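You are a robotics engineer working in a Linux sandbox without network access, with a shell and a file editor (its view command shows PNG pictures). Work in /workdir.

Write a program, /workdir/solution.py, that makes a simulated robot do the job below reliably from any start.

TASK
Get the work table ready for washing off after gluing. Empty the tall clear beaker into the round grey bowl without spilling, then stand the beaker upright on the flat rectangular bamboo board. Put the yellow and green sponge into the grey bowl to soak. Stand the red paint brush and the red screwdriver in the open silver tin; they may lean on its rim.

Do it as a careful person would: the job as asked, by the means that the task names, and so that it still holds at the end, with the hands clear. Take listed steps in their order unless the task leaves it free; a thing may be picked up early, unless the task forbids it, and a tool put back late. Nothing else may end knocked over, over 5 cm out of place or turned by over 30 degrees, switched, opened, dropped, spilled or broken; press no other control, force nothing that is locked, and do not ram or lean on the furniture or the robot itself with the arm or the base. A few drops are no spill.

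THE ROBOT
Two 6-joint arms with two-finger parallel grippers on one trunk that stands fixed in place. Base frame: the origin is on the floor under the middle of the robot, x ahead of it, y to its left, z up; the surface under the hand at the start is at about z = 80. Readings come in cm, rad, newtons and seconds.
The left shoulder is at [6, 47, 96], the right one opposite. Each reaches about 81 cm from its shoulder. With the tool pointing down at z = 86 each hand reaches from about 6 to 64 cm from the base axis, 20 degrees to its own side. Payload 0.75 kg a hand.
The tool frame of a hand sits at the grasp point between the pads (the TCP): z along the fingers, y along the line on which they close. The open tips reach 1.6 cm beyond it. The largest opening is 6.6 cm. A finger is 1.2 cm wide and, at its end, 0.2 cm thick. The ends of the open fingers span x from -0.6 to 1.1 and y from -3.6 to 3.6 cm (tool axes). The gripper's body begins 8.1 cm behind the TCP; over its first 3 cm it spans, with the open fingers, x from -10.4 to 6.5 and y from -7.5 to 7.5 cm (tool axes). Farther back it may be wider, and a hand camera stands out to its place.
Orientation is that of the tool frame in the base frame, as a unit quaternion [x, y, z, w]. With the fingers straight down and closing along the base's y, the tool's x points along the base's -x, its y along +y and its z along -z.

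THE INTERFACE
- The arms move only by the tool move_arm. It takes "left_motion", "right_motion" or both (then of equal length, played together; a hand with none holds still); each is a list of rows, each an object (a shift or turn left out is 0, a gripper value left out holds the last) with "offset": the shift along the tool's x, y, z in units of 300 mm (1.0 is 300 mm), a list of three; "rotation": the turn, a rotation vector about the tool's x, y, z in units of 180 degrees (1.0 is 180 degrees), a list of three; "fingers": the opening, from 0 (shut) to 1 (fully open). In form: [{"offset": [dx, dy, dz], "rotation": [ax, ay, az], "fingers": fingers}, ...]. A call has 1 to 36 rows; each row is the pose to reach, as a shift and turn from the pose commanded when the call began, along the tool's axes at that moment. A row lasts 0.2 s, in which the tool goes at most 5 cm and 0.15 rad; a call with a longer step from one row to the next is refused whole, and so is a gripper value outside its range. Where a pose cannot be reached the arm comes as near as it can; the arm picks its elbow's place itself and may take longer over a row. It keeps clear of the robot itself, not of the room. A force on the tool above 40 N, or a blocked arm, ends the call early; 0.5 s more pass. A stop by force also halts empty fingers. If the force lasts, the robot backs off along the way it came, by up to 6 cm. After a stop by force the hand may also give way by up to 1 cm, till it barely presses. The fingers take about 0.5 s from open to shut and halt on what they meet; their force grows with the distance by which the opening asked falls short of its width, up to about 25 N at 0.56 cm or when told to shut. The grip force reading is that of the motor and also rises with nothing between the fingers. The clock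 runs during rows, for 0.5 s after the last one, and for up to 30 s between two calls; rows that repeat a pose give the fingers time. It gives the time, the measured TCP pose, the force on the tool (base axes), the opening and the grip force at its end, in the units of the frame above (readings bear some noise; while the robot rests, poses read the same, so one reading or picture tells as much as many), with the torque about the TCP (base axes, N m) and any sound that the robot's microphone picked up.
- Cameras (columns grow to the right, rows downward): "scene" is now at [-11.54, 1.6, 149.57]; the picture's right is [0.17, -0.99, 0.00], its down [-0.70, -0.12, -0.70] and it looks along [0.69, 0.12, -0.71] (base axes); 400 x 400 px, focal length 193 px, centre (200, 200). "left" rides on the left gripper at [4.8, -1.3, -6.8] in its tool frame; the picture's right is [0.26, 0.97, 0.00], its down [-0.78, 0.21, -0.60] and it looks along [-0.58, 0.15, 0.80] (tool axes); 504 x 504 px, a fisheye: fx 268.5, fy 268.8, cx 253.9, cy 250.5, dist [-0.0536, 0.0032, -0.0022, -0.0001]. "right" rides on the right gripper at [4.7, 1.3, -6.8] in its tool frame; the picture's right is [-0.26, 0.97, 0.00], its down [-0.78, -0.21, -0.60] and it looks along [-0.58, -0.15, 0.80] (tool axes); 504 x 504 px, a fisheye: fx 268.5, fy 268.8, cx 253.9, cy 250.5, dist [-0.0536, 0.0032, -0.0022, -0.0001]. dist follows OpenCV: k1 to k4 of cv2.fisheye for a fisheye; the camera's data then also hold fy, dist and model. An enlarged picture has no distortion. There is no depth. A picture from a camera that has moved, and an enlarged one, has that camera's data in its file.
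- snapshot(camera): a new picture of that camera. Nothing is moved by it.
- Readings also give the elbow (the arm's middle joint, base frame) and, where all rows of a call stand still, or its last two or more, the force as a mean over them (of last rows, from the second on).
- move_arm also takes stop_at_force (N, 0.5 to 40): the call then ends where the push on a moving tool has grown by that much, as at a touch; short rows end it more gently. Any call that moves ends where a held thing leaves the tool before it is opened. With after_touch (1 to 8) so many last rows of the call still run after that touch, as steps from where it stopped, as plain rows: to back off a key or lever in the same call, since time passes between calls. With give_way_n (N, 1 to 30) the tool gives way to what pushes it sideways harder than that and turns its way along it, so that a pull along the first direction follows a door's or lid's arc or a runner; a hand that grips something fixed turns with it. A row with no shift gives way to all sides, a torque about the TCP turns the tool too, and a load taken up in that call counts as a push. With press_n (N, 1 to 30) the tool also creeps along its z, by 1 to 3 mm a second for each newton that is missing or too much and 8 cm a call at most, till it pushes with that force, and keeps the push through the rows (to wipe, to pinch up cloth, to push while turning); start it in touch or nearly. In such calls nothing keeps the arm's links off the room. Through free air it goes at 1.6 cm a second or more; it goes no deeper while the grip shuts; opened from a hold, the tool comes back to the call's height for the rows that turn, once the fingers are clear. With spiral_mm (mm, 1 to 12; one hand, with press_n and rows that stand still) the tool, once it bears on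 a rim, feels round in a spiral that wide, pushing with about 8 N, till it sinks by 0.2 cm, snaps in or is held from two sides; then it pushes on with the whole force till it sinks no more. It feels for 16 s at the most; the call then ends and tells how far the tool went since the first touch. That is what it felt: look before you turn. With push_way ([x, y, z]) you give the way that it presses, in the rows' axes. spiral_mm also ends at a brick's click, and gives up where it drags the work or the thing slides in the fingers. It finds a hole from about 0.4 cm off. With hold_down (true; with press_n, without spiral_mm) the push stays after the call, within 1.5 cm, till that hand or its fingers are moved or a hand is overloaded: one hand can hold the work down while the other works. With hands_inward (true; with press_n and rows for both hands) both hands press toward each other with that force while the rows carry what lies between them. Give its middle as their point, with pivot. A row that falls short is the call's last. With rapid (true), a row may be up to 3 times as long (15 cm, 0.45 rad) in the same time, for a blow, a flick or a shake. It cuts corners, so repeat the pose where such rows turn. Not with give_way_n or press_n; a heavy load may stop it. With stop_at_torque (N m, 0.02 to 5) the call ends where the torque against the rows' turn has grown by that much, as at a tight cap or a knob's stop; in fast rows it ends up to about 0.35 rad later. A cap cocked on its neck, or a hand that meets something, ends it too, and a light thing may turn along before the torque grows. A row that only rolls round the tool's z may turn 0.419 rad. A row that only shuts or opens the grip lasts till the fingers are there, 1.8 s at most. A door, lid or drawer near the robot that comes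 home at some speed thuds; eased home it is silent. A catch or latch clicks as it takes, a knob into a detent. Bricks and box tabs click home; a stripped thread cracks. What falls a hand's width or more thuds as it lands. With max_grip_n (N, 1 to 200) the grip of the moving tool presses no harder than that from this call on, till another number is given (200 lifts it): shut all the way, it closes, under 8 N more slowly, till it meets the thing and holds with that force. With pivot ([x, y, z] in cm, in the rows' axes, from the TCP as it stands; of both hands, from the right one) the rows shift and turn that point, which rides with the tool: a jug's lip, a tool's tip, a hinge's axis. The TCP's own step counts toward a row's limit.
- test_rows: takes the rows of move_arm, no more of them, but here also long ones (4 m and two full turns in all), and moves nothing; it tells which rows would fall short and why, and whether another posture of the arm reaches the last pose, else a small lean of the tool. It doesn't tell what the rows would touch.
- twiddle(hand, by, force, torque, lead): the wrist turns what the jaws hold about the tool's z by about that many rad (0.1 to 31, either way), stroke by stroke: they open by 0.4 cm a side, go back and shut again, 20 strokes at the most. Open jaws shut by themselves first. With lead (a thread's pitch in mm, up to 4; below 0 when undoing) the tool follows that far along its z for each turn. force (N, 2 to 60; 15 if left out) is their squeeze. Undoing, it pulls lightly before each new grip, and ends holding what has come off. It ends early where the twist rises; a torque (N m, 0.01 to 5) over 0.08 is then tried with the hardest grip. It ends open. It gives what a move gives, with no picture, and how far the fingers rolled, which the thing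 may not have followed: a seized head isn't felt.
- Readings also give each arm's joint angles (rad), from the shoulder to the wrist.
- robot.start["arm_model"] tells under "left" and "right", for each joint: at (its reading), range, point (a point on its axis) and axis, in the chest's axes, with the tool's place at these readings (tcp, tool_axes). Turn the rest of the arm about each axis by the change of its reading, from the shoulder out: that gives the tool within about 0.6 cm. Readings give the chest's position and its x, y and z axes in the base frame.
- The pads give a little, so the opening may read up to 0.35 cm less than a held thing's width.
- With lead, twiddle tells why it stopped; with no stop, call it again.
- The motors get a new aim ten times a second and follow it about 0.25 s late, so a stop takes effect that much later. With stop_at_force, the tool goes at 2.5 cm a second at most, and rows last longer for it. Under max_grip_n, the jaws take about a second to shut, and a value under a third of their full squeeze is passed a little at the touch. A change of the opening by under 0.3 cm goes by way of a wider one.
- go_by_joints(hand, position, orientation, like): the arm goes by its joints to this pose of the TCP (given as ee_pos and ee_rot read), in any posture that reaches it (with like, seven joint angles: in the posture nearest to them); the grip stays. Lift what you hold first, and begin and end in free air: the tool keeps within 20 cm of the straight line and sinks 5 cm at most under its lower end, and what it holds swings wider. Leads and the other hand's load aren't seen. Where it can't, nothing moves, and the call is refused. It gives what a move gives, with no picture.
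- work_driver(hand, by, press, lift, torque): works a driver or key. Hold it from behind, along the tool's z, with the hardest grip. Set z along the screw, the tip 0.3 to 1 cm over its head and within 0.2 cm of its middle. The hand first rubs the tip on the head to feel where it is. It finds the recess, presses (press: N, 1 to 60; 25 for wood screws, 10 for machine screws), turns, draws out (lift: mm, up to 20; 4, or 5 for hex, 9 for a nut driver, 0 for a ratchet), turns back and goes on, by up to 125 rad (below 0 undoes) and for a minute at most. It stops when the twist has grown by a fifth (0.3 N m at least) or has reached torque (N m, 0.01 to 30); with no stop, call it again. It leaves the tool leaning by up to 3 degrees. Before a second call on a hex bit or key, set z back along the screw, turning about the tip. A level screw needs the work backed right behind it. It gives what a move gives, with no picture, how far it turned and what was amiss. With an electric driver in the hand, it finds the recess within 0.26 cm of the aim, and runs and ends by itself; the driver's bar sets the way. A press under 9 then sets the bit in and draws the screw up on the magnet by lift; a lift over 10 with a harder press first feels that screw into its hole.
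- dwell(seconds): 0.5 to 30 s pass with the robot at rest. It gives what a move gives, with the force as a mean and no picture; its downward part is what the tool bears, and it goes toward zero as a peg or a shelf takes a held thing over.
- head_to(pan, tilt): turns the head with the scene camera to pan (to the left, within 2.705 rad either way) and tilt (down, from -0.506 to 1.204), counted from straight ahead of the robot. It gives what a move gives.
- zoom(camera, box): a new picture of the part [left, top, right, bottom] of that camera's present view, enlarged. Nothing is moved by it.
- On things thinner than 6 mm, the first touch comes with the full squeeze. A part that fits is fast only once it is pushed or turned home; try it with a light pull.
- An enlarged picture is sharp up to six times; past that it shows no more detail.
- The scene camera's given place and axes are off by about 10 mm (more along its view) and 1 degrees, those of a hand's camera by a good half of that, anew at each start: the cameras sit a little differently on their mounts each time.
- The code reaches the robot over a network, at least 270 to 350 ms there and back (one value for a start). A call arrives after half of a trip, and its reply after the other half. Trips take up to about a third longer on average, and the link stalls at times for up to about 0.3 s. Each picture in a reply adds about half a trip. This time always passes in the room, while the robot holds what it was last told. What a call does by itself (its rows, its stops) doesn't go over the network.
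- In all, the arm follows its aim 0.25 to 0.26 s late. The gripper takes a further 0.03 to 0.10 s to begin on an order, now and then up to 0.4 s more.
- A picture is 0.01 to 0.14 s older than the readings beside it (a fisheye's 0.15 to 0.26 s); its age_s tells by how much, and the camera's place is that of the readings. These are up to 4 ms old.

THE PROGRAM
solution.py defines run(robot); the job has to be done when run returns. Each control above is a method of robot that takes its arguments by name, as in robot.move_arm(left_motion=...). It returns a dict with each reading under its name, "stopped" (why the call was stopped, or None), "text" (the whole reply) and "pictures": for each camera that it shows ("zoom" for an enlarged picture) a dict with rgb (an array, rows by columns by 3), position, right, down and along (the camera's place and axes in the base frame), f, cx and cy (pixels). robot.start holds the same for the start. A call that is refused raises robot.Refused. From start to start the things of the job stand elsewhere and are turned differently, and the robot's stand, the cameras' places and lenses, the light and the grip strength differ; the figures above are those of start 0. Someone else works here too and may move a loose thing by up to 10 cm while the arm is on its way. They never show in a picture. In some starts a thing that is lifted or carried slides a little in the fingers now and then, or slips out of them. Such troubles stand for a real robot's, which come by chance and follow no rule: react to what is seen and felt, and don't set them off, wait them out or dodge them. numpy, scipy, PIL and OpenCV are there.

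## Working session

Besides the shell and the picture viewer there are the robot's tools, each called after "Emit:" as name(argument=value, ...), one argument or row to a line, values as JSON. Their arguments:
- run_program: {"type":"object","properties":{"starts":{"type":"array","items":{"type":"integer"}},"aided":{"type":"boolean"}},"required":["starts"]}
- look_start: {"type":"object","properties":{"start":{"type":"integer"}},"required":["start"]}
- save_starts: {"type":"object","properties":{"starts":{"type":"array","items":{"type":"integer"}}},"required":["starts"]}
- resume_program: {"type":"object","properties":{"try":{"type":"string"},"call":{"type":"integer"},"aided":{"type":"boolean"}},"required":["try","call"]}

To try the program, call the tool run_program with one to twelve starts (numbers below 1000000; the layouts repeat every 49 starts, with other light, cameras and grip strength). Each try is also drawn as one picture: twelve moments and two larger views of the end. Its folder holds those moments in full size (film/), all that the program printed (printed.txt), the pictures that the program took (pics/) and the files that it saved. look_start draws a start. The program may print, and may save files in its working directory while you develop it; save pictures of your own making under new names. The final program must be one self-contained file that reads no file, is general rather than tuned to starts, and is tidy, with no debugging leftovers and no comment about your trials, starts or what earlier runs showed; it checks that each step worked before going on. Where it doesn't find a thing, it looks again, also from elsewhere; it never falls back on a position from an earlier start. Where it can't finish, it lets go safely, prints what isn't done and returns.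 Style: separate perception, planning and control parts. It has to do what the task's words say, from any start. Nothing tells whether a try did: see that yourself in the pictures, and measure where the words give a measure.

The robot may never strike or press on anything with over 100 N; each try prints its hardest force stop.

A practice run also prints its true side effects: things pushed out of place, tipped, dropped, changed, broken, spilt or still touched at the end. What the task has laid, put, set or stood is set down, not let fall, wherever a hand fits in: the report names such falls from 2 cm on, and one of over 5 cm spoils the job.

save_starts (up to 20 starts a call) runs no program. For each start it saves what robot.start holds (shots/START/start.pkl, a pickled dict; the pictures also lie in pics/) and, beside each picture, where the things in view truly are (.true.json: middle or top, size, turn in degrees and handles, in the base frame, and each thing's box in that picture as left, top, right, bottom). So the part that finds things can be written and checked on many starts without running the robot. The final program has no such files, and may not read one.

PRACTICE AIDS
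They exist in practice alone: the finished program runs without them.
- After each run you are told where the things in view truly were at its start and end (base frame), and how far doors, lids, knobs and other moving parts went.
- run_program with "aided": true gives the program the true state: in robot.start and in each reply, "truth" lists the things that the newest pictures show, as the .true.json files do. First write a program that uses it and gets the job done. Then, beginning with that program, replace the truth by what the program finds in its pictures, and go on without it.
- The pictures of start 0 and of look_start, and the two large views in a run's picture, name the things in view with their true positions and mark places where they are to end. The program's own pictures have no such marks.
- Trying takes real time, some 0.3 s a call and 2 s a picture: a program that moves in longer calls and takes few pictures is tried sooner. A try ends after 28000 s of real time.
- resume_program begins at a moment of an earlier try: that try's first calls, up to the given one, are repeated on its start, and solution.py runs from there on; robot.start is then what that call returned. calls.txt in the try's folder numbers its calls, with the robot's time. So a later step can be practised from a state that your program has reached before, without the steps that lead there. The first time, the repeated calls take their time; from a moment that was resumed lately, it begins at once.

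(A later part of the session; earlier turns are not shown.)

```bash
cd /workdir && cat src/g_control.py src/h_job.py
```

```text
# ======================================================================================
# Control
# ======================================================================================

BRISK, STEADY, SLOW, POURING = (2.6, 0.11), (1.5, 0.06), (0.6, 0.04), (0.5, 0.013)     # cm and rad a row


class Arm:
    """Drives one soft arm through postures, making up for its joints' friction and sag."""

    def __init__(self, robot, side):
        self.robot = robot
        self.side = side
        self.model = ArmModel(side)
        self.read(robot.start)
        self.aim = self.q                       # the posture that the arm is meant to have
        self.command = None                     # the pose that it was last told, if that is known
        self.way = np.zeros(6)                  # the direction in which each joint last turned
        self.load = None                        # what it holds, in the hand's frame
        rest = np.array([24.0, 36.0 if side == "left" else -40.0, 114.0])
        self.rest = self.model.joints(rest, self.model.in_plane(rest))

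    def read(self, reply):
        self.tcp = np.array(reply[f"{self.side}_ee_pos"], float)
        self.axes = Rotation.from_quat(reply[f"{self.side}_ee_rot"]).as_matrix()
        self.q = np.delete(np.array(reply[f"{self.side}_joint angles"], float), 2)
        self.width = reply[f"{self.side}_grip_width"]
        self.squeeze = reply[f"{self.side}_grasp_force"]

    @property
    def aimed(self):
        return self.model.pose(self.aim)

    @property
    def tips(self):
        return self.tcp + ArmModel.TIP * self.axes[:, 2]

    @property
    def held(self):
        return self.load.in_room(self.tcp, self.axes)

    @property
    def empty(self):
        return self.load is None or self.width < 0.3 * SHUT[self.load.name] or self.squeeze < 1.0

    def jump(self, q):
        """Go to a posture through free air, or stay in it, in a way that makes the commanded pose known."""
        way = np.sign(q - self.q)
        tcp, axes = self.model.pose(q + self.lead(q, way))
        reply = self.robot.go_by_joints(hand=self.side, position=tcp.tolist(), like=np.insert(q, 2, 0).tolist(),
                                        orientation=Rotation.from_matrix(axes).as_quat().tolist())
        self.read(reply)
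        self.way, self.aim, self.command = way, q, (tcp, axes)
        if reply["stopped"]:
            self.aim, self.command = self.q, None
            raise Trouble(f"the {self.side} arm {reply['stopped']}")

    def lead(self, q, way):
        """How far each joint's command has to be ahead of its aim."""
        tcp, axes = self.model.pose(q)
        reach = np.linalg.norm((tcp - 12 * axes[:, 2] - self.model.shoulder)[:2])
        friction = np.array([4, 8 + 0.32 * reach, 11, 4, 5, 4]) / 1000
        sag = np.array([0, 0.78 * (reach - 14), 7, -3, 1, 0]) / 1000
        return friction * way - sag

    def play(self, postures, fingers=None, restarts=3, **options):
        """Send a row for each posture, and one more where the shoulder turns back."""
        if self.command is None:
            self.jump(self.q)
        states = [(self.aim, self.way)]
        for q in postures:
            aim, way = states[-1]
            turned = np.clip(way + (q - aim) / 0.004, -1, 1)
            if abs(turned[1] - way[1]) > 0.8:
                states.append((aim, way + 0.65 * (turned - way)))
            states.append((q, turned))
        for first in range(1, len(states), 36):
            batch, (origin, frame) = states[first:first + 36], self.command
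            commands = [self.model.pose(q + self.lead(q, way)) for q, way in batch]
            rows = [{"offset": (frame.T @ (tcp - origin) / 30).tolist(),
                     "rotation": (vector_of(frame.T @ axes) / np.pi).tolist(),
                     **({} if fingers is None else {"fingers": float(fingers)})} for tcp, axes in commands]
            reply = self.robot.move_arm(**{f"{self.side}_motion": rows}, **options)
            (self.aim, self.way), self.command = batch[-1], commands[-1]
            if not self.arrived(reply, restarts > 0):
                passed = np.argmin([np.abs(q - self.q).max() for q, _ in batch])
                rest = [q for q, _ in states[first + passed:]]
                self.play(stepped(self.model, self.q, rest[0], *SLOW) + rest[1:], fingers, restarts - 1, **options)
                return

    def arrived(self, reply, may_go_on):
        """Whether a call ran through. False if it was stopped for a harmless reason; else raises Trouble."""
        self.read(reply)
        stop = reply["stopped"] or ("is out of reach" if "out of reach" in reply["text"] else "")
        if stop:
            self.aim, self.command = self.q, None
        if self.load is not None and self.empty:
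            raise Trouble(f"the {self.load.name} is no longer between the fingers")
        friction = ("force" in stop and self.model.span(self.tcp, self.axes) > ArmModel.EASY - 1
                    and abs(reply[f"{self.side}_wrist_force"][2]) < 20)
        if stop and not (may_go_on and (friction or "left the tool" in stop)):
            raise Trouble(f"the {self.side} arm {stop}")
        astray = np.linalg.norm(self.tcp - self.aimed[0])
        if astray > 3:
            raise Trouble(f"the {self.side} hand is {astray:.1f} cm from where it was sent")
        return not stop

    def move(self, postures, pace, width=None):
        """Go through these postures; the fingers open to `width` on the way."""
        fine = np.array([self.aim] + [q for a, b in zip([self.aim, *postures], postures)
                                      for q in stepped(self.model, a, b, pace[0] / 4, pace[1] / 4)])
        rows = np.linspace(0, len(fine) - 1, (len(fine) + 2) // 4 + 1)[1:].round().astype(int)
        self.play(list(fine[rows]), None if width is None else width / ArmModel.OPEN)

    def shift(self, offset, pace=SLOW, turn=(0, 0, 0)):
        """Move the fingertips in a line, but for drawing the hand in where a long rise would stretch the arm."""
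        postures, span = [], self.model.span(*self.aimed) + (1.0 if offset[2] > 5 else 6.0)
        for share in np.linspace(0, 1, int(np.linalg.norm(offset) / 2 + np.linalg.norm(turn) / 0.06) + 2)[1:]:
            tcp, axes = self.model.shifted(*self.aimed, share * offset, share * np.array(turn))
            postures.append(self.model.joints(self.model.drawn_in(tcp, axes, span), axes))
            if postures[-1] is None:
                raise Trouble(f"the {self.side} arm is at the end of its travel")
        self.move(postures, pace)

    def touch_down(self, depth):
        """Sink in short steps, by `depth` at most, till the hand stops following. Tells whether it did."""
        usual = self.tcp[2] - self.aimed[0][2]
        for _ in range(int(round(depth / 0.3))):
            self.shift(-0.3 * UP, (0.15, 0.04))
            lag = self.tcp[2] - self.aimed[0][2]
            if lag > usual + 0.33:
                return True
            usual = min(usual + 0.03, lag)
        return False

    def grip(self, load):
        """Shut the fingers on a thing: hard, or on the sponge just enough to dent it."""
        width, force = (1.5, 6) if load.name == SPONGE else (0.0, 200)
        self.play([self.aim] * 5, width / ArmModel.OPEN, max_grip_n=force)
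        for _ in range(5):
            before = self.width
            self.play([self.aim] * 2)
            if self.width > before - 0.3:
                break
        self.load = load
        if self.empty:
            raise Trouble(f"the fingers shut without the {load.name} between them")

    def open(self, width):
        """Let go, easing the fingers apart."""
        self.load = None
        self.play([self.aim] * 2, min(self.width + 0.8, width) / ArmModel.OPEN)
        self.play([self.aim] * 3, width / ArmModel.OPEN, max_grip_n=200)


# ======================================================================================
# The job
# ======================================================================================

class Job:
    TRIES = 5

    def __init__(self, robot):
        self.robot = robot
        self.arms = {side: Arm(robot, side) for side in ("left", "right")}
        self.eyes = Eyes(robot, list(self.arms.values()))
        self.scene = Scene()
        self.planner = Planner(self.scene, [arm.model for arm in self.arms.values()])

    # ---- looking ----

    def look(self, points):
        """Look at these places and bring the scene up to date. Gives the views and what has moved."""
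        views = self.eyes.head_views(points)
        return views, self.scene.update(views, [arm.held for arm in self.arms.values() if arm.load])

    def survey(self):
        self.scene.map_table(self.look(Eyes.TILES)[0])

    def need(self, *names):
        """See to it that these things are found, looking again with the arms aside and the head turned."""
        for head in (None, None, (0.12, 0.95), (-0.12, 0.95), (0.0, 1.0)):
            if all(name in self.scene.things for name in names):
                return
            for arm in self.arms.values():
                self.step_aside(arm)
            if head:
                self.eyes.turn_head(*head)
            self.survey()
        missing = [name for name in names if name not in self.scene.things]
        if missing:
            raise Trouble("not found: the " + " and the ".join(missing))

    def unmoved(self, name):
        """Whether this thing and its neighbours are still where the plan takes them to be."""
        return not self.look([self.scene.things[name].middle])[1]

    def stayed(self, thing):
        """Whether a thing at the hand is still in its place, but for a nudge."""
        self.look([thing.middle])
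        return thing.name in self.scene.things and self.scene.things[thing.name].apart_from(thing) < 2.5

    # ---- moving ----

    def other(self, arm):
        return self.arms["right" if arm.side == "left" else "left"]

    def travel(self, arm, q, width=None):
        way = self.planner.route(arm.model, arm.aim, q, width or arm.width, arm.load)
        arm.move(way, STEADY if arm.load else BRISK, width)

    def step_aside(self, arm):
        """Take an arm out of the view of the table; a load keeps its slant."""
        if arm.load is None:
            goal = arm.rest
        else:
            tcp, axes = arm.model.pose(np.append(arm.rest[0], arm.aim[1:]))
            goal = arm.model.joints(arm.model.pose(arm.rest)[0] + at_height(ArmModel.HAND * axes[:, 2], 0), axes)
        if goal is not None and np.abs(goal - arm.aim).max() > 0.01:
            self.travel(arm, goal, None if arm.load else ArmModel.OPEN)

    def bring(self, arm, use, target):
        """Carry the load to the first posture of its plan, following the target if that is moved."""
        for _ in range(self.TRIES):
            self.need(target)
            plan = use(arm.model, arm.load)
            if plan is None:
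                raise Trouble(f"the {target} can't be reached with the {arm.load.name} as it is held")
            self.travel(arm, plan.postures[0])
            if self.unmoved(target):
                return plan
        raise Trouble(f"the {target} keeps moving")

    def take(self, name, use):
        """Get a thing into a hand in a way that suits `use`, laying it down elsewhere first if need be."""
        def nearer(model, load):
            return self.planner.onto_table(model, load, use)

        for _ in range(2 * self.TRIES):
            for arm in self.arms.values():
                if arm.load and use(arm.model, arm.load):
                    return arm
                if arm.load:
                    self.lay_down(arm, nearer(arm.model, arm.load))
            self.need(name)
            thing = self.scene.things[name]
            plan = self.planner.pick(thing, use) or self.planner.pick(thing, nearer)
            if plan is None:
                raise Trouble(f"there is no free grip on the {name}")
            self.pick_up(thing, plan)
        raise Trouble(f"the {name} keeps moving")

    def pick_up(self, thing, plan):
        """Grip and lift a thing, unless something is seen to have moved on the way to it."""
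        arm, name = self.arms[plan.arm.side], thing.name
        self.step_aside(self.other(arm))
        high = plan.above(HOVER[name])
        self.travel(arm, high[0], plan.width)
        if not self.unmoved(name):
            return
        if name == SPONGE:
            self.eyes.hand_view(arm)
        arm.move(high[1:], STEADY)
        there = self.unmoved(name) and (name != SPONGE or self.straddle(arm, thing, plan.cant))
        thin = name in (BRUSH, DRIVER)
        if there:
            arm.shift((plan.goal[0][2] + 1.2 * thin - arm.aimed[0][2]) * UP)
        if not there or not self.stayed(thing):
            arm.shift((plan.goal[0][2] + HOVER[name] - arm.aimed[0][2]) * UP)
            arm.move(high[::-1], STEADY)
            return
        if thin:
            arm.touch_down(2.4)
        arm.grip(plan.load)
        del self.scene.things[name]
        arm.shift(HOVER[name] * UP)
        arm.move(high[-2::-1], STEADY)

    def straddle(self, arm, thing, cant):
        """Get the fingertips past the edges of a thing that only just fits between them, if it is there.

        The hand comes down canted and to one side, and the lower finger nudges the thing into line.
        """
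        across = unit(np.cross(UP, cant))
        arm.shift(-NUDGE * across, turn=cant)
        for _ in range(3):
            view = self.eyes.hand_view(arm)
            if view is None:
                break
            seen = sight_near(view, view.refine(thing, 2).thing, [0.8, 0.8, 0.4], np.array([3, 3, 5]) * DEG)
            top = seen.thing.place(thing.axes.T @ UP * (thing.top - thing.middle[2]))
            gap = (top - arm.tips) @ across - NUDGE
            askew = wrap(seen.thing.yaw + np.pi / 2 - bearing(arm.axes[:, 1]), np.pi)
            if seen.match < 0.35 or abs(gap) > 2 or abs(askew) > 20 * DEG:
                return False
            if abs(gap) < 0.25 and abs(askew) < 4 * DEG:
                break
            arm.shift(0.8 * gap * across - 0.05 * UP, turn=askew * UP)
        arm.shift((thing.top + 0.2 + 0.6 * abs(arm.axes[2, 0]) - arm.tips[2]) * UP)
        arm.shift(1.7 * NUDGE * across - 0.1 * UP, (0.25, 0.04))
        arm.shift(0.3 * NUDGE * across - 1.0 * UP, turn=-cant)
        return True

    def let_go(self, arm, plan, press, holder=None):
        """Lower the load by its plan till it rests (`press` cm beyond at most) and open. Gives its pose."""
        standing = arm.load.in_room(*plan.goal).axes[2, 0] < -0.7
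        nose = [arm.load.half[0] * standing, 0, 0]
        for q in [*plan.postures[1:-2:1 if standing else 2], plan.postures[-2]][0 if standing else 1:]:
            tcp, axes = arm.model.pose(q)
            drift = at_height(arm.load.in_room(tcp, axes).place(nose) - arm.held.place(nose), 0)
            arm.shift(drift * (np.linalg.norm(drift) > 0.2) + (tcp[2] - arm.aimed[0][2]) * UP)
        if holder and not self.stayed(holder):
            arm.move(plan.postures[-3::-1], SLOW)
            raise Trouble(f"the {holder.name} was moved")
        arm.touch_down(arm.tcp[2] - plan.goal[0][2] + press)
        thing = self.scene.things[arm.load.name] = arm.held
        arm.open(plan.width)
        return thing

    def lay_down(self, arm, plan):
        if plan is None:
            raise Trouble(f"there is no free place to lay the {arm.load.name} down")
        self.travel(arm, plan.postures[0])
        thing = self.let_go(arm, plan, 0.6)
        self.scene.things[thing.name] = self.planner.laid_flat(thing, thing.middle, thing.yaw)
        arm.move(plan.postures[-2::-1], STEADY)
        self.step_aside(arm)
        del self.scene.things[thing.name]
        self.survey()

    def confirm(self, arm, name, holder, check):
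        """Check in a picture that a thing is where it was put, with the arm aside if it is not seen at once."""
        self.scene.stowed[name] = holder
        for _ in range(2):
            views, _ = self.look([self.scene.things[holder].middle])
            if holder in self.scene.things and check(views[0], self.scene.things[holder]):
                return
            self.step_aside(arm)
            self.need(holder)
        del self.scene.stowed[name], self.scene.things[name]
        raise Trouble(f"the {name} is not seen at the {holder}")

    # ---- the steps ----

    def get_ready(self):
        for arm in self.arms.values():
            arm.jump(arm.rest)
        self.eyes.turn_head(0.0, 1.0)
        self.survey()

    def empty_beaker(self):
        self.need(BOWL, BOARD)
        arm = self.take(BEAKER, self.planner.pour_and_stand)
        plan = self.bring(arm, self.planner.pour, BOWL)
        arm.move(plan.postures[1:3], SLOW)
        if not self.unmoved(BOWL):
            arm.move(plan.postures[1::-1], SLOW)
            raise Trouble("the bowl was moved")
        arm.move(plan.postures[3:], POURING)
        arm.play([arm.aim] * 10)
        upended = arm.held.axes[2, 2] < -0.2
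        arm.move(plan.postures[-2::-1], (1.0, 0.05))
        if not upended:
            raise Trouble("the beaker was not tipped far enough to run empty")

    def stand_beaker(self):
        arm = self.take(BEAKER, self.planner.onto_board)
        plan = self.bring(arm, self.planner.onto_board, BOARD)
        self.let_go(arm, plan, 1.2, self.scene.things[BOARD])
        arm.move(plan.postures[-2::-1], (1.0, 0.05))
        self.confirm(arm, BEAKER, BOARD, lambda view, board: paling_by(view, self.scene.things[BEAKER], board) > 0.12)

    def soak_sponge(self):
        self.need(BOWL)
        arm = self.take(SPONGE, self.planner.into_bowl)
        plan = self.bring(arm, self.planner.into_bowl, BOWL)
        self.let_go(arm, plan, 0.0, self.scene.things[BOWL])
        arm.move(plan.postures[-2::-1], STEADY)
        self.confirm(arm, SPONGE, BOWL, lambda view, bowl: share_of_bowl(view, bowl) > 0.12)

    def stand_tool(self, name):
        def tin_views(height):
            tin = self.scene.things[TIN]
            views = self.eyes.head_views([tin.middle + height * UP], 0.18)
            views += self.eyes.side_views(watcher, tin.middle + 8 * UP, tin) if post else []
            for view in views:
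                view.leave_out([self.scene.things[other] for other, holder in self.scene.stowed.items()
                                if holder == TIN and other != name], wall_of=tin)
            return views

        def in_tin(_, tin):
            seen = sight_in_tin(tin_views(6), name, tin)
            self.scene.things[name] = seen.thing
            return seen.match > 0.45 and seen.seen > 0.15

        self.need(TIN)
        arm = self.take(name, self.planner.into_tin)
        watcher = self.other(arm)
        self.bring(arm, self.planner.into_tin, TIN)
        post = self.planner.lookout(watcher.model, self.scene.things[TIN].middle + 8 * UP, bearing(arm.axes[:, 2]))
        if post:
            self.travel(watcher, post.postures[0], ArmModel.OPEN)
        seen = sight_held(tin_views(12), arm.load, arm.tcp, arm.axes)
        if seen.match > 0.5 and seen.seen > 0.3:
            arm.load = seen.thing.in_hand(arm.tcp, arm.axes)
        plan = self.bring(arm, self.planner.into_tin, TIN)
        self.let_go(arm, plan, 0.3, self.scene.things[TIN])
        arm.shift(-5 * unit(arm.axes[:, 2] - 0.3 * UP))
        arm.shift(10 * UP, STEADY)
        self.confirm(arm, name, TIN, in_tin)

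    # ---- when a step fails ----

    def recover(self):
        """Get the hands up and free, and find out anew what lies where."""
        for arm in self.arms.values():
            if arm.empty and np.abs(arm.aim - arm.rest).max() > 0.01:
                arm.open(GAPE[arm.load.name] if arm.load else min(arm.width + 2 * (arm.squeeze > 1), ArmModel.OPEN))
                arm.shift(np.clip(TABLE + 20 - arm.tcp[2], 0, 11) * UP, STEADY)
                self.step_aside(arm)
        if self.eyes.fix is not None:
            self.survey()

    def attempt(self, action):
        try:
            action()
            return True
        except (Trouble, self.robot.Refused) as trouble:
            print(f"Trouble: {trouble}.")
            return False

    def clear_hand(self, arm):
        if arm.load:
            self.lay_down(arm, self.planner.onto_table(arm.model, arm.load))
        self.step_aside(arm)

    def run(self):
        steps = [("look over the table", self.get_ready),
                 ("empty the beaker into the bowl", self.empty_beaker),
                 ("stand the beaker on the board", self.stand_beaker),
                 ("put the sponge into the bowl", self.soak_sponge),
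                 ("stand the paint brush in the tin", lambda: self.stand_tool(BRUSH)),
                 ("stand the screwdriver in the tin", lambda: self.stand_tool(DRIVER))]
        tries = 0
        while steps and tries < self.TRIES:
            if self.attempt(steps[0][1]):
                steps, tries = steps[1:], 0
            else:
                tries += 1
                self.attempt(self.recover)
        for arm in self.arms.values():
            self.attempt(lambda: self.clear_hand(arm))
        print("Not done: " + "; ".join(title for title, _ in steps) + "." if steps else "The job is done.")


def run(robot):
    Job(robot).run()
```

```bash
cd /workdir && cat src/c_camera.py src/d_find.py
```

```text
# ======================================================================================
# Perception: cameras
# ======================================================================================

class Camera:
    """A picture with its camera; `fix` is a correction (shift, turn) in the camera's own axes."""

    def __init__(self, picture, fix=None):
        self.picture = picture
        self.rgb = picture["rgb"]
        self.eye = np.array(picture["position"], float)
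        axes = np.column_stack([picture["right"], picture["down"], picture["along"]])
        self.axes = turn_of(vector_of(axes))
        if fix is not None:
            self.eye = self.eye + self.axes @ fix[:3]
            self.axes = self.axes @ turn_of(fix[3:])
        self.focal = np.array([picture["f"], picture.get("fy", picture["f"])])
        self.centre = np.array([picture["cx"], picture["cy"]]) - 0.5
        self.fisheye = picture.get("dist")

    def project(self, points):
        local = (np.asarray(points, float) - self.eye) @ self.axes
        if self.fisheye is None:
            return local[..., :2] / np.maximum(local[..., 2:], 1e-3) * self.focal + self.centre
        radius = np.linalg.norm(local[..., :2], axis=-1, keepdims=True) + 1e-9
        angle = np.arctan2(radius, local[..., 2:])
        bent = angle * np.polyval([*self.fisheye[::-1], 1.0], angle ** 2)
        return local[..., :2] / radius * bent * self.focal + self.centre

    def shows(self, pixels, margin=0.0):
        last = np.array(self.rgb.shape[1::-1]) - 1
        return ((pixels >= margin) & (pixels <= last - margin)).all(-1)

    def across(self, points, tangents):
        """Pixels of an outline, and its directions along and across in the picture."""
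        pixels = self.project(points)
        along = unit(self.project(points + 0.01 * tangents) - pixels)
        return pixels, along, along[:, ::-1] * [1, -1]


def sample(image, pixels):
    pixels = np.asarray(pixels, np.float32)
    if pixels.ndim == 2:
        return sample(image, pixels[None])[0]
    return cv2.remap(image, pixels[..., 0], pixels[..., 1], cv2.INTER_LINEAR)


def blurred(image, sigma):
    return cv2.GaussianBlur(np.asarray(image, np.float32), (0, 0), sigma)


def ramp(value, low, high):
    return np.clip((value - low) / (high - low), 0, 1)


def paint(canvas, pixels, value):
    hull = cv2.convexHull(np.round(np.clip(pixels, -4000, 4000) * 16).astype(np.int32))
    cv2.fillConvexPoly(canvas, hull, value, cv2.LINE_8, 4)


def line_outline(*ends, count=12):
    """Points and tangents along straight edges, each given by its two ends."""
    steps = np.linspace(0.08, 0.92, count)[:, None]
    ends = np.array(ends, float)
    return (np.vstack([a + (b - a) * steps for a, b in ends]),
            np.repeat(unit(ends[:, 1] - ends[:, 0]), count, axis=0))


def circle_outline(middle, radius, count=60):
    spokes = np.array([heading(a) for a in np.arange(count) * 2 * np.pi / count])
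    return middle + radius * spokes, np.cross(UP, spokes)


def find_edges(camera, image, outline, reach):
    """Look across an outline for the strongest edge within `reach` pixels.

    In a one-channel image only rising edges count. Gives pixels, normals and strengths.
    """
    pixels, along, normal = camera.across(*outline)
    steps = np.arange(-reach - 1, reach + 1.01, 0.5)
    lines = pixels[:, None] + steps[None, :, None] * normal[:, None]
    profile = sum(sample(image, lines + k * along[:, None]) for k in (-3, -1, 1, 3)) / 4
    slope = profile[:, 2:] - profile[:, :-2]
    if slope.ndim == 3:
        slope = np.linalg.norm(slope, axis=2)
    steps = steps[1:-1]
    best = np.argmax((slope * np.exp(-0.5 * (steps / reach) ** 2))[:, 1:-1], axis=1) + 1
    before, peak, after = (slope[np.arange(len(best)), best + k] for k in (-1, 0, 1))
    bend = np.minimum(before - 2 * peak + after, -1e-9)
    shift = steps[best] + 0.5 * np.clip(0.5 * (before - after) / bend, -1, 1)
    return pixels + shift[:, None] * normal, normal, peak * camera.shows(pixels, reach + 4)


def mount_outline(side):
    """Edges of the robot's own deck and shoulder plate, dark to bright across each."""
    plate, deck, cable_box = 84.43, 83.3, 88.96
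    corners = [(16.24, 42.79, plate), (10.21, 36.76, plate), (1.79, 36.76, plate),
               (-2.95, 41.5, plate), (-11, 41.5, plate)]
    points, tangents = line_outline(*zip(corners[1:], corners),
                                    ((17.855, 44, deck), (17.855, 28, deck)),
                                    ((-11, 42.88, cable_box), (-2, 42.88, cable_box)))
    return (points, tangents) if side == "left" else (points * [1, -1, 1], tangents * [-1, 1, -1])


def calibrate_head(pictures):
    """The head camera's mounting error, from a picture of each of the robot's shoulder plates."""
    spread = np.array([1, 1, 2, 0.02, 0.02, 0.02])
    views = [(picture, mount_outline(side)) for side, picture in pictures.items()]

    def best_shift(picture, outline):
        down, right = np.gradient(blurred(np.log(picture["rgb"].mean(2) + 10), 2))
        pixels, _, normal = Camera(picture).across(*outline)
        tries = pixels + np.array(list(product(range(-80, 81, 2), repeat=2)))[:, None]
        rise = sample(right, tries) * normal[:, 0] + sample(down, tries) * normal[:, 1]
        return tries[np.clip(rise, -0.005, 0.025).mean(1).argmax()]

    def rough_misfit(fix):
        return np.concatenate([(Camera(picture, fix).project(outline[0]) - pixels).mean(0) / 2
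                               for (picture, outline), pixels in zip(views, shifted)] + [fix / spread])

    def misfit(fix):
        gaps = [((Camera(picture, fix).project(outline[0]) - pixels) * normal).sum(1)[strength > 1]
                for (picture, outline), (pixels, normal, strength) in zip(views, edges)]
        return np.concatenate(gaps + [0.2 * fix / spread])

    shifted = [best_shift(*view) for view in views]
    fix = least_squares(rough_misfit, np.zeros(6), x_scale=spread).x
    for reach in (8, 4, 2):
        edges = [find_edges(Camera(picture, fix), blurred(picture["rgb"].mean(2), 0.8), outline, reach)
                 for picture, outline in views]
        fix = least_squares(misfit, fix, x_scale=spread, loss="cauchy", f_scale=reach / 4).x
    if np.sum(np.abs(misfit(fix)) < 0.6) < 80:
        raise Trouble("the head camera does not show the robot's shoulder plates clearly")
    return fix


def calibrate_hand(pictures, tcp, axes):
    """A hand camera's mounting error, and the pixels its open fingers cover.

    The fingers are what stays dark in pictures from several places; the last one is from the given pose.
    """
    light = np.max([blurred(p["rgb"].max(2) / np.percentile(p["rgb"], 95), 0.7) for p in pictures], axis=0)
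    dark = ramp(light, 0.7, 0.3).astype(np.float32)
    camera, half, reach = Camera(pictures[-1]), 16, 55
    tips, seen = [], []
    for side in (-1, 1):
        wedge = tcp + (np.array([[0.6, 3.3, 1.6], [-0.6, 3.3, 1.6], [1.3, 4.0, -0.5]]) * [1, side, 1]) @ axes.T
        pixels = camera.project(wedge)
        template = np.zeros((2 * half + 1,) * 2, np.float32)
        paint(template, 2 * (pixels - pixels[0]) + half, 1)
        patch = cv2.getRectSubPix(dark, (2 * (half + reach) + 1,) * 2, pixels[0].tolist())
        misfit, _, best, _ = cv2.minMaxLoc(cv2.matchTemplate(patch, template, cv2.TM_SQDIFF))
        if misfit > 0.05 * template.size:
            return None
        tips.append(wedge[0])
        seen.append(pixels[0] + best - reach)
    spread = np.array([0.5, 0.5, 0.8, 0.01, 0.01, 0.01])
    fit = least_squares(lambda fix: np.append(Camera(pictures[-1], fix).project(tips) - seen, fix / spread),
                        np.zeros(6), x_scale=spread)
    return (fit.x, cv2.dilate(dark, np.ones((5, 5), np.uint8)) > 0.6) if fit.cost < 14 else None


# ======================================================================================
# Perception: things
# ======================================================================================

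def colour_cast(images):
    """The colour that the white table has in these pictures, scaled to a mean of 1."""
    pixels = np.vstack([image[::3, ::3].reshape(-1, 3) for image in images]).astype(float)
    pixels = pixels[pixels.max(1) < 245]
    pixels = pixels[pixels.min(1) > np.percentile(pixels.min(1), 80)]
    return np.median(pixels / pixels.mean(1, keepdims=True), axis=0)


def colour_maps(rgb, cast):
    """For each colour of the models, how well every pixel agrees with it (0 to 1)."""
    image = blurred(rgb / cast, 0.7) + 2
    light = image.mean(2) / np.percentile(image.min(2), 90)
    r, g, b = np.moveaxis(image, 2, 0)
    red, yellow = (r - g) / (r + g), (g - b) / (g + b)
    blue = blurred((b - r) / (b + r), 1.0)
    cyan = blurred(0.35 * yellow - red, 1.0) * ramp(np.hypot(red, yellow), 0.12, 0.09)
    plain = ramp(np.hypot(red, yellow), 0.16, 0.09)
    reddish = ramp(red, 0.16, 0.28) * ramp(yellow, 0.13, 0.08)
    rosy = ramp(blurred(yellow * reddish, 2) / (blurred(reddish, 2) + 1e-3), -0.005, -0.035)
    disc = cv2.getStructuringElement(cv2.MORPH_ELLIPSE, (11, 11))
    ridge = cv2.morphologyEx(light, cv2.MORPH_CLOSE, disc) - cv2.morphologyEx(light, cv2.MORPH_OPEN, disc)
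    maps = {
        "red": reddish * (1 - 0.7 * rosy),
        "pink": reddish * (0.3 + 0.7 * rosy),
        "green": ramp(red, -0.05, -0.11) * ramp(yellow, 0.02, 0.06),
        "yellow": ramp(yellow, 0.08, 0.14) * ramp(np.abs(red - 0.015), 0.07, 0.045),
        "bamboo": ramp(yellow, 0.07, 0.12) * ramp(np.abs(red - 0.07), 0.09, 0.065) * ramp(light, 0.3, 0.4),
        "slate": ramp(cyan, 0.008, 0.02) * ramp(blue, 0.02, 0.04) * ramp(light, 0.25, 0.35),
        "water": ramp(cyan, 0.011, 0.022) * ramp(light, 0.4, 0.55),
        "dark": ramp(light, 0.48, 0.36) * ramp(np.hypot(red, yellow), 0.22, 0.14),
        "sodden": ramp(light, 0.3, 0.22),
        "robot": ramp(light, 0.6, 0.5) * ramp(np.hypot(red, yellow), 0.2, 0.12),
        "steel": ramp(np.abs(light - 0.58), 0.26, 0.18) * ramp(np.abs(blue + 0.02), 0.07, 0.04) * plain,
        "thin": cv2.dilate(ramp(ridge, 0.1, 0.25) * plain, np.ones((3, 3), np.uint8)),
        "table": ramp(light, 0.55, 0.65) * ramp(np.abs(blue + 0.04), 0.08, 0.06),
        "tint": yellow,
    }
    return {name: values.astype(np.float32) for name, values in maps.items()}


def climb(score, steps, rounds):
    """The changes, one for each step size, that give the best score; by ever shorter strides."""
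    best = np.zeros(len(steps))
    straight = np.eye(len(steps))
    slanted = [(a + sign * b) * 0.7 for a, b in combinations(straight, 2) for sign in (1, -1)]
    directions = straight, np.array(slanted)
    top = score(best)
    for scale in 0.5 ** np.arange(rounds):
        for sweep in range(10):
            before = top
            for stride in directions[sweep % 2] * steps * scale:
                for tried in (best + stride, best - stride):
                    value = score(tried)
                    if value > top:
                        best, top = tried, value
                        break
            if top == before and sweep:
                break
    return best


@dataclass
class Sighting:
    thing: Thing
    match: float                    # how well its outlines and colours agree, where it can be seen
    seen: float                     # the share of it that can be seen

    @property
    def score(self):
        return self.match * self.seen ** 0.3

    @property
    def sure(self):
        return self.seen > 0.35 and self.match > self.thing.model.least_match


class View:
    """One picture, in which things are found by drawing their models and comparing colours."""

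    def __init__(self, camera, cast):
        self.camera = camera
        self.colours = colour_maps(camera.rgb, cast)
        self.unblocked = np.ones(camera.rgb.shape[:2], np.uint8)
        self.counted = self.unblocked

    def pixels_per_cm(self, point):
        ends = self.camera.project([point, point + self.camera.axes[:, 0]])
        return float(np.linalg.norm(ends[1] - ends[0]))

    def block(self, middles, radii):
        """Take what is dark within these balls to be the robot, behind which nothing is seen."""
        robot = np.zeros_like(self.unblocked)
        for middle, radius in zip(middles, radii):
            centre = np.clip(self.camera.project(middle), -4000, 4000).astype(int)
            cv2.circle(robot, centre.tolist(), int(min(radius * self.pixels_per_cm(middle), 400)), 1, -1)
        robot &= self.colours["robot"] > 0.5
        self.unblocked &= 1 - cv2.dilate(robot, np.ones((3, 3), np.uint8))

    def leave_out(self, things=(), wall_of=None):
        """From now on pay no heed to these things' pixels, nor to the near wall of a vessel."""
        covered = np.zeros_like(self.unblocked)
        if wall_of is not None:
            radius, _, rim = wall_of.half
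            paint(covered, self.camera.project(wall_of.skin()), 1)
            paint(covered, self.camera.project(wall_of.place(drum(rim, radius, rim, radius))), 0)
        for thing in things:
            for colour, corners in thing.model.parts:
                if colour or thing.name != BEAKER:
                    paint(covered, self.camera.project(thing.place(corners)), 1)
        self.counted = self.unblocked & (1 - cv2.dilate(covered, np.ones((3, 3), np.uint8)))

    def compare(self, thing):
        parts = [(colour, thing.place(corners)) for colour, corners in thing.model.parts if colour]
        parts.sort(key=lambda part: -np.linalg.norm(part[1].mean(0) - self.camera.eye))
        outlines = [self.camera.project(corners) for _, corners in parts]
        halo = int(np.clip(1.1 * self.pixels_per_cm(thing.middle), 3, 20))
        low = np.floor(np.vstack(outlines).min(0)).astype(int) - halo
        high = np.ceil(np.vstack(outlines).max(0)).astype(int) + halo
        first, last = np.maximum(low, 0), np.minimum(high, self.counted.shape[::-1])
        if (last <= first).any() or (high - low).max() > 800:
            return Sighting(thing, 0.0, 0.0)
        colours = sorted({colour for colour, _ in parts})
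        drawing = np.zeros((high - low)[::-1], np.uint8)
        for (colour, _), outline in zip(parts, outlines):
            paint(drawing, outline - low, colours.index(colour) + 1)
        areas = np.bincount(drawing.ravel(), minlength=len(colours) + 1)
        drawing = drawing[first[1] - low[1]:last[1] - low[1], first[0] - low[0]:last[0] - low[0]]
        window = np.s_[first[1]:last[1], first[0]:last[0]]
        counted, spread = self.counted[window] > 0, np.ones((2 * halo + 1,) * 2, np.uint8)
        totals = np.zeros(3)
        for label, colour in enumerate(colours, 1):
            inside, shown = drawing == label, self.colours[colour][window]
            around = (cv2.dilate(inside.view(np.uint8), spread) > 0) & ~inside & counted
            spill = shown[around].sum() / (np.count_nonzero(around) + 1) if colour not in ("thin", "steel") else 0
            inside &= counted
            totals += (np.array([shown[inside].sum() * (1 - spill), np.count_nonzero(inside), areas[label]])
                       / np.sqrt(areas[label] + 30))
        return Sighting(thing, totals[0] / (totals[1] + 1e-6), totals[1] / (totals[2] + 1e-6))

    def refine(self, thing, rounds=5):
        """The best sighting near a pose, sliding and turning it on the table."""
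        def moved(change):
            return thing.nudged(rot_z(thing.yaw) @ at_height(change, 0), UP * change[2:].sum())

        steps = [0.8, 0.8] + [8 * DEG] * bool(thing.model.period)
        return self.compare(moved(climb(lambda change: self.compare(moved(change)).score, steps, rounds)))

    def search(self, name):
        """The best sighting of a thing anywhere on the table in this picture."""
        model = MODELS[name]
        grid = np.stack(np.meshgrid(np.arange(20.0, 80), np.arange(-70.0, 71), indexing="ij"), -1)
        best = Sighting(None, 0.0, 0.0)
        for roll in model.rolls:
            main = 1 if roll else 0
            colour = model.parts[main][0]
            patch = Thing.lying(name, (0, 0), 0, roll).place(np.vstack([c for k, c in model.parts if k == colour]))
            spot = (patch.min(0) + patch.max(0)) / 2
            pixels = self.camera.project(np.dstack([grid, np.full(grid.shape[:2], spot[2])]))
            shown = sample(blurred(self.colours[colour] * self.counted, 2), pixels)
            size = np.sqrt(np.ptp(patch[:, 0]) * np.ptp(patch[:, 1]))
            blobs = blurred(shown, size / 3) - blurred(shown, size / 1.5)
            peaks = np.argwhere((blobs == cv2.dilate(blobs, np.ones((5, 5), np.uint8))) & (blobs > 0.1))
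            for peak in sorted(map(tuple, peaks), key=lambda peak: -blobs[peak])[:4]:
                yaws = np.arange(0, model.period or 0.1, 15 * DEG)
                tries = [self.compare(Thing.lying(name, grid[peak] - (rot_z(yaw) @ spot)[:2], yaw, roll))
                         for yaw in yaws]
                for half in np.array_split(tries, min(len(tries), 2)):
                    start = max(half, key=lambda sighting: sighting.score)
                    if start.score > 0.25:
                        best = max(best, self.refine(start.thing, 2), key=lambda sighting: sighting.score)
            if best.score > 0.8:
                break
        return self.refine(best.thing) if best.thing else best
```

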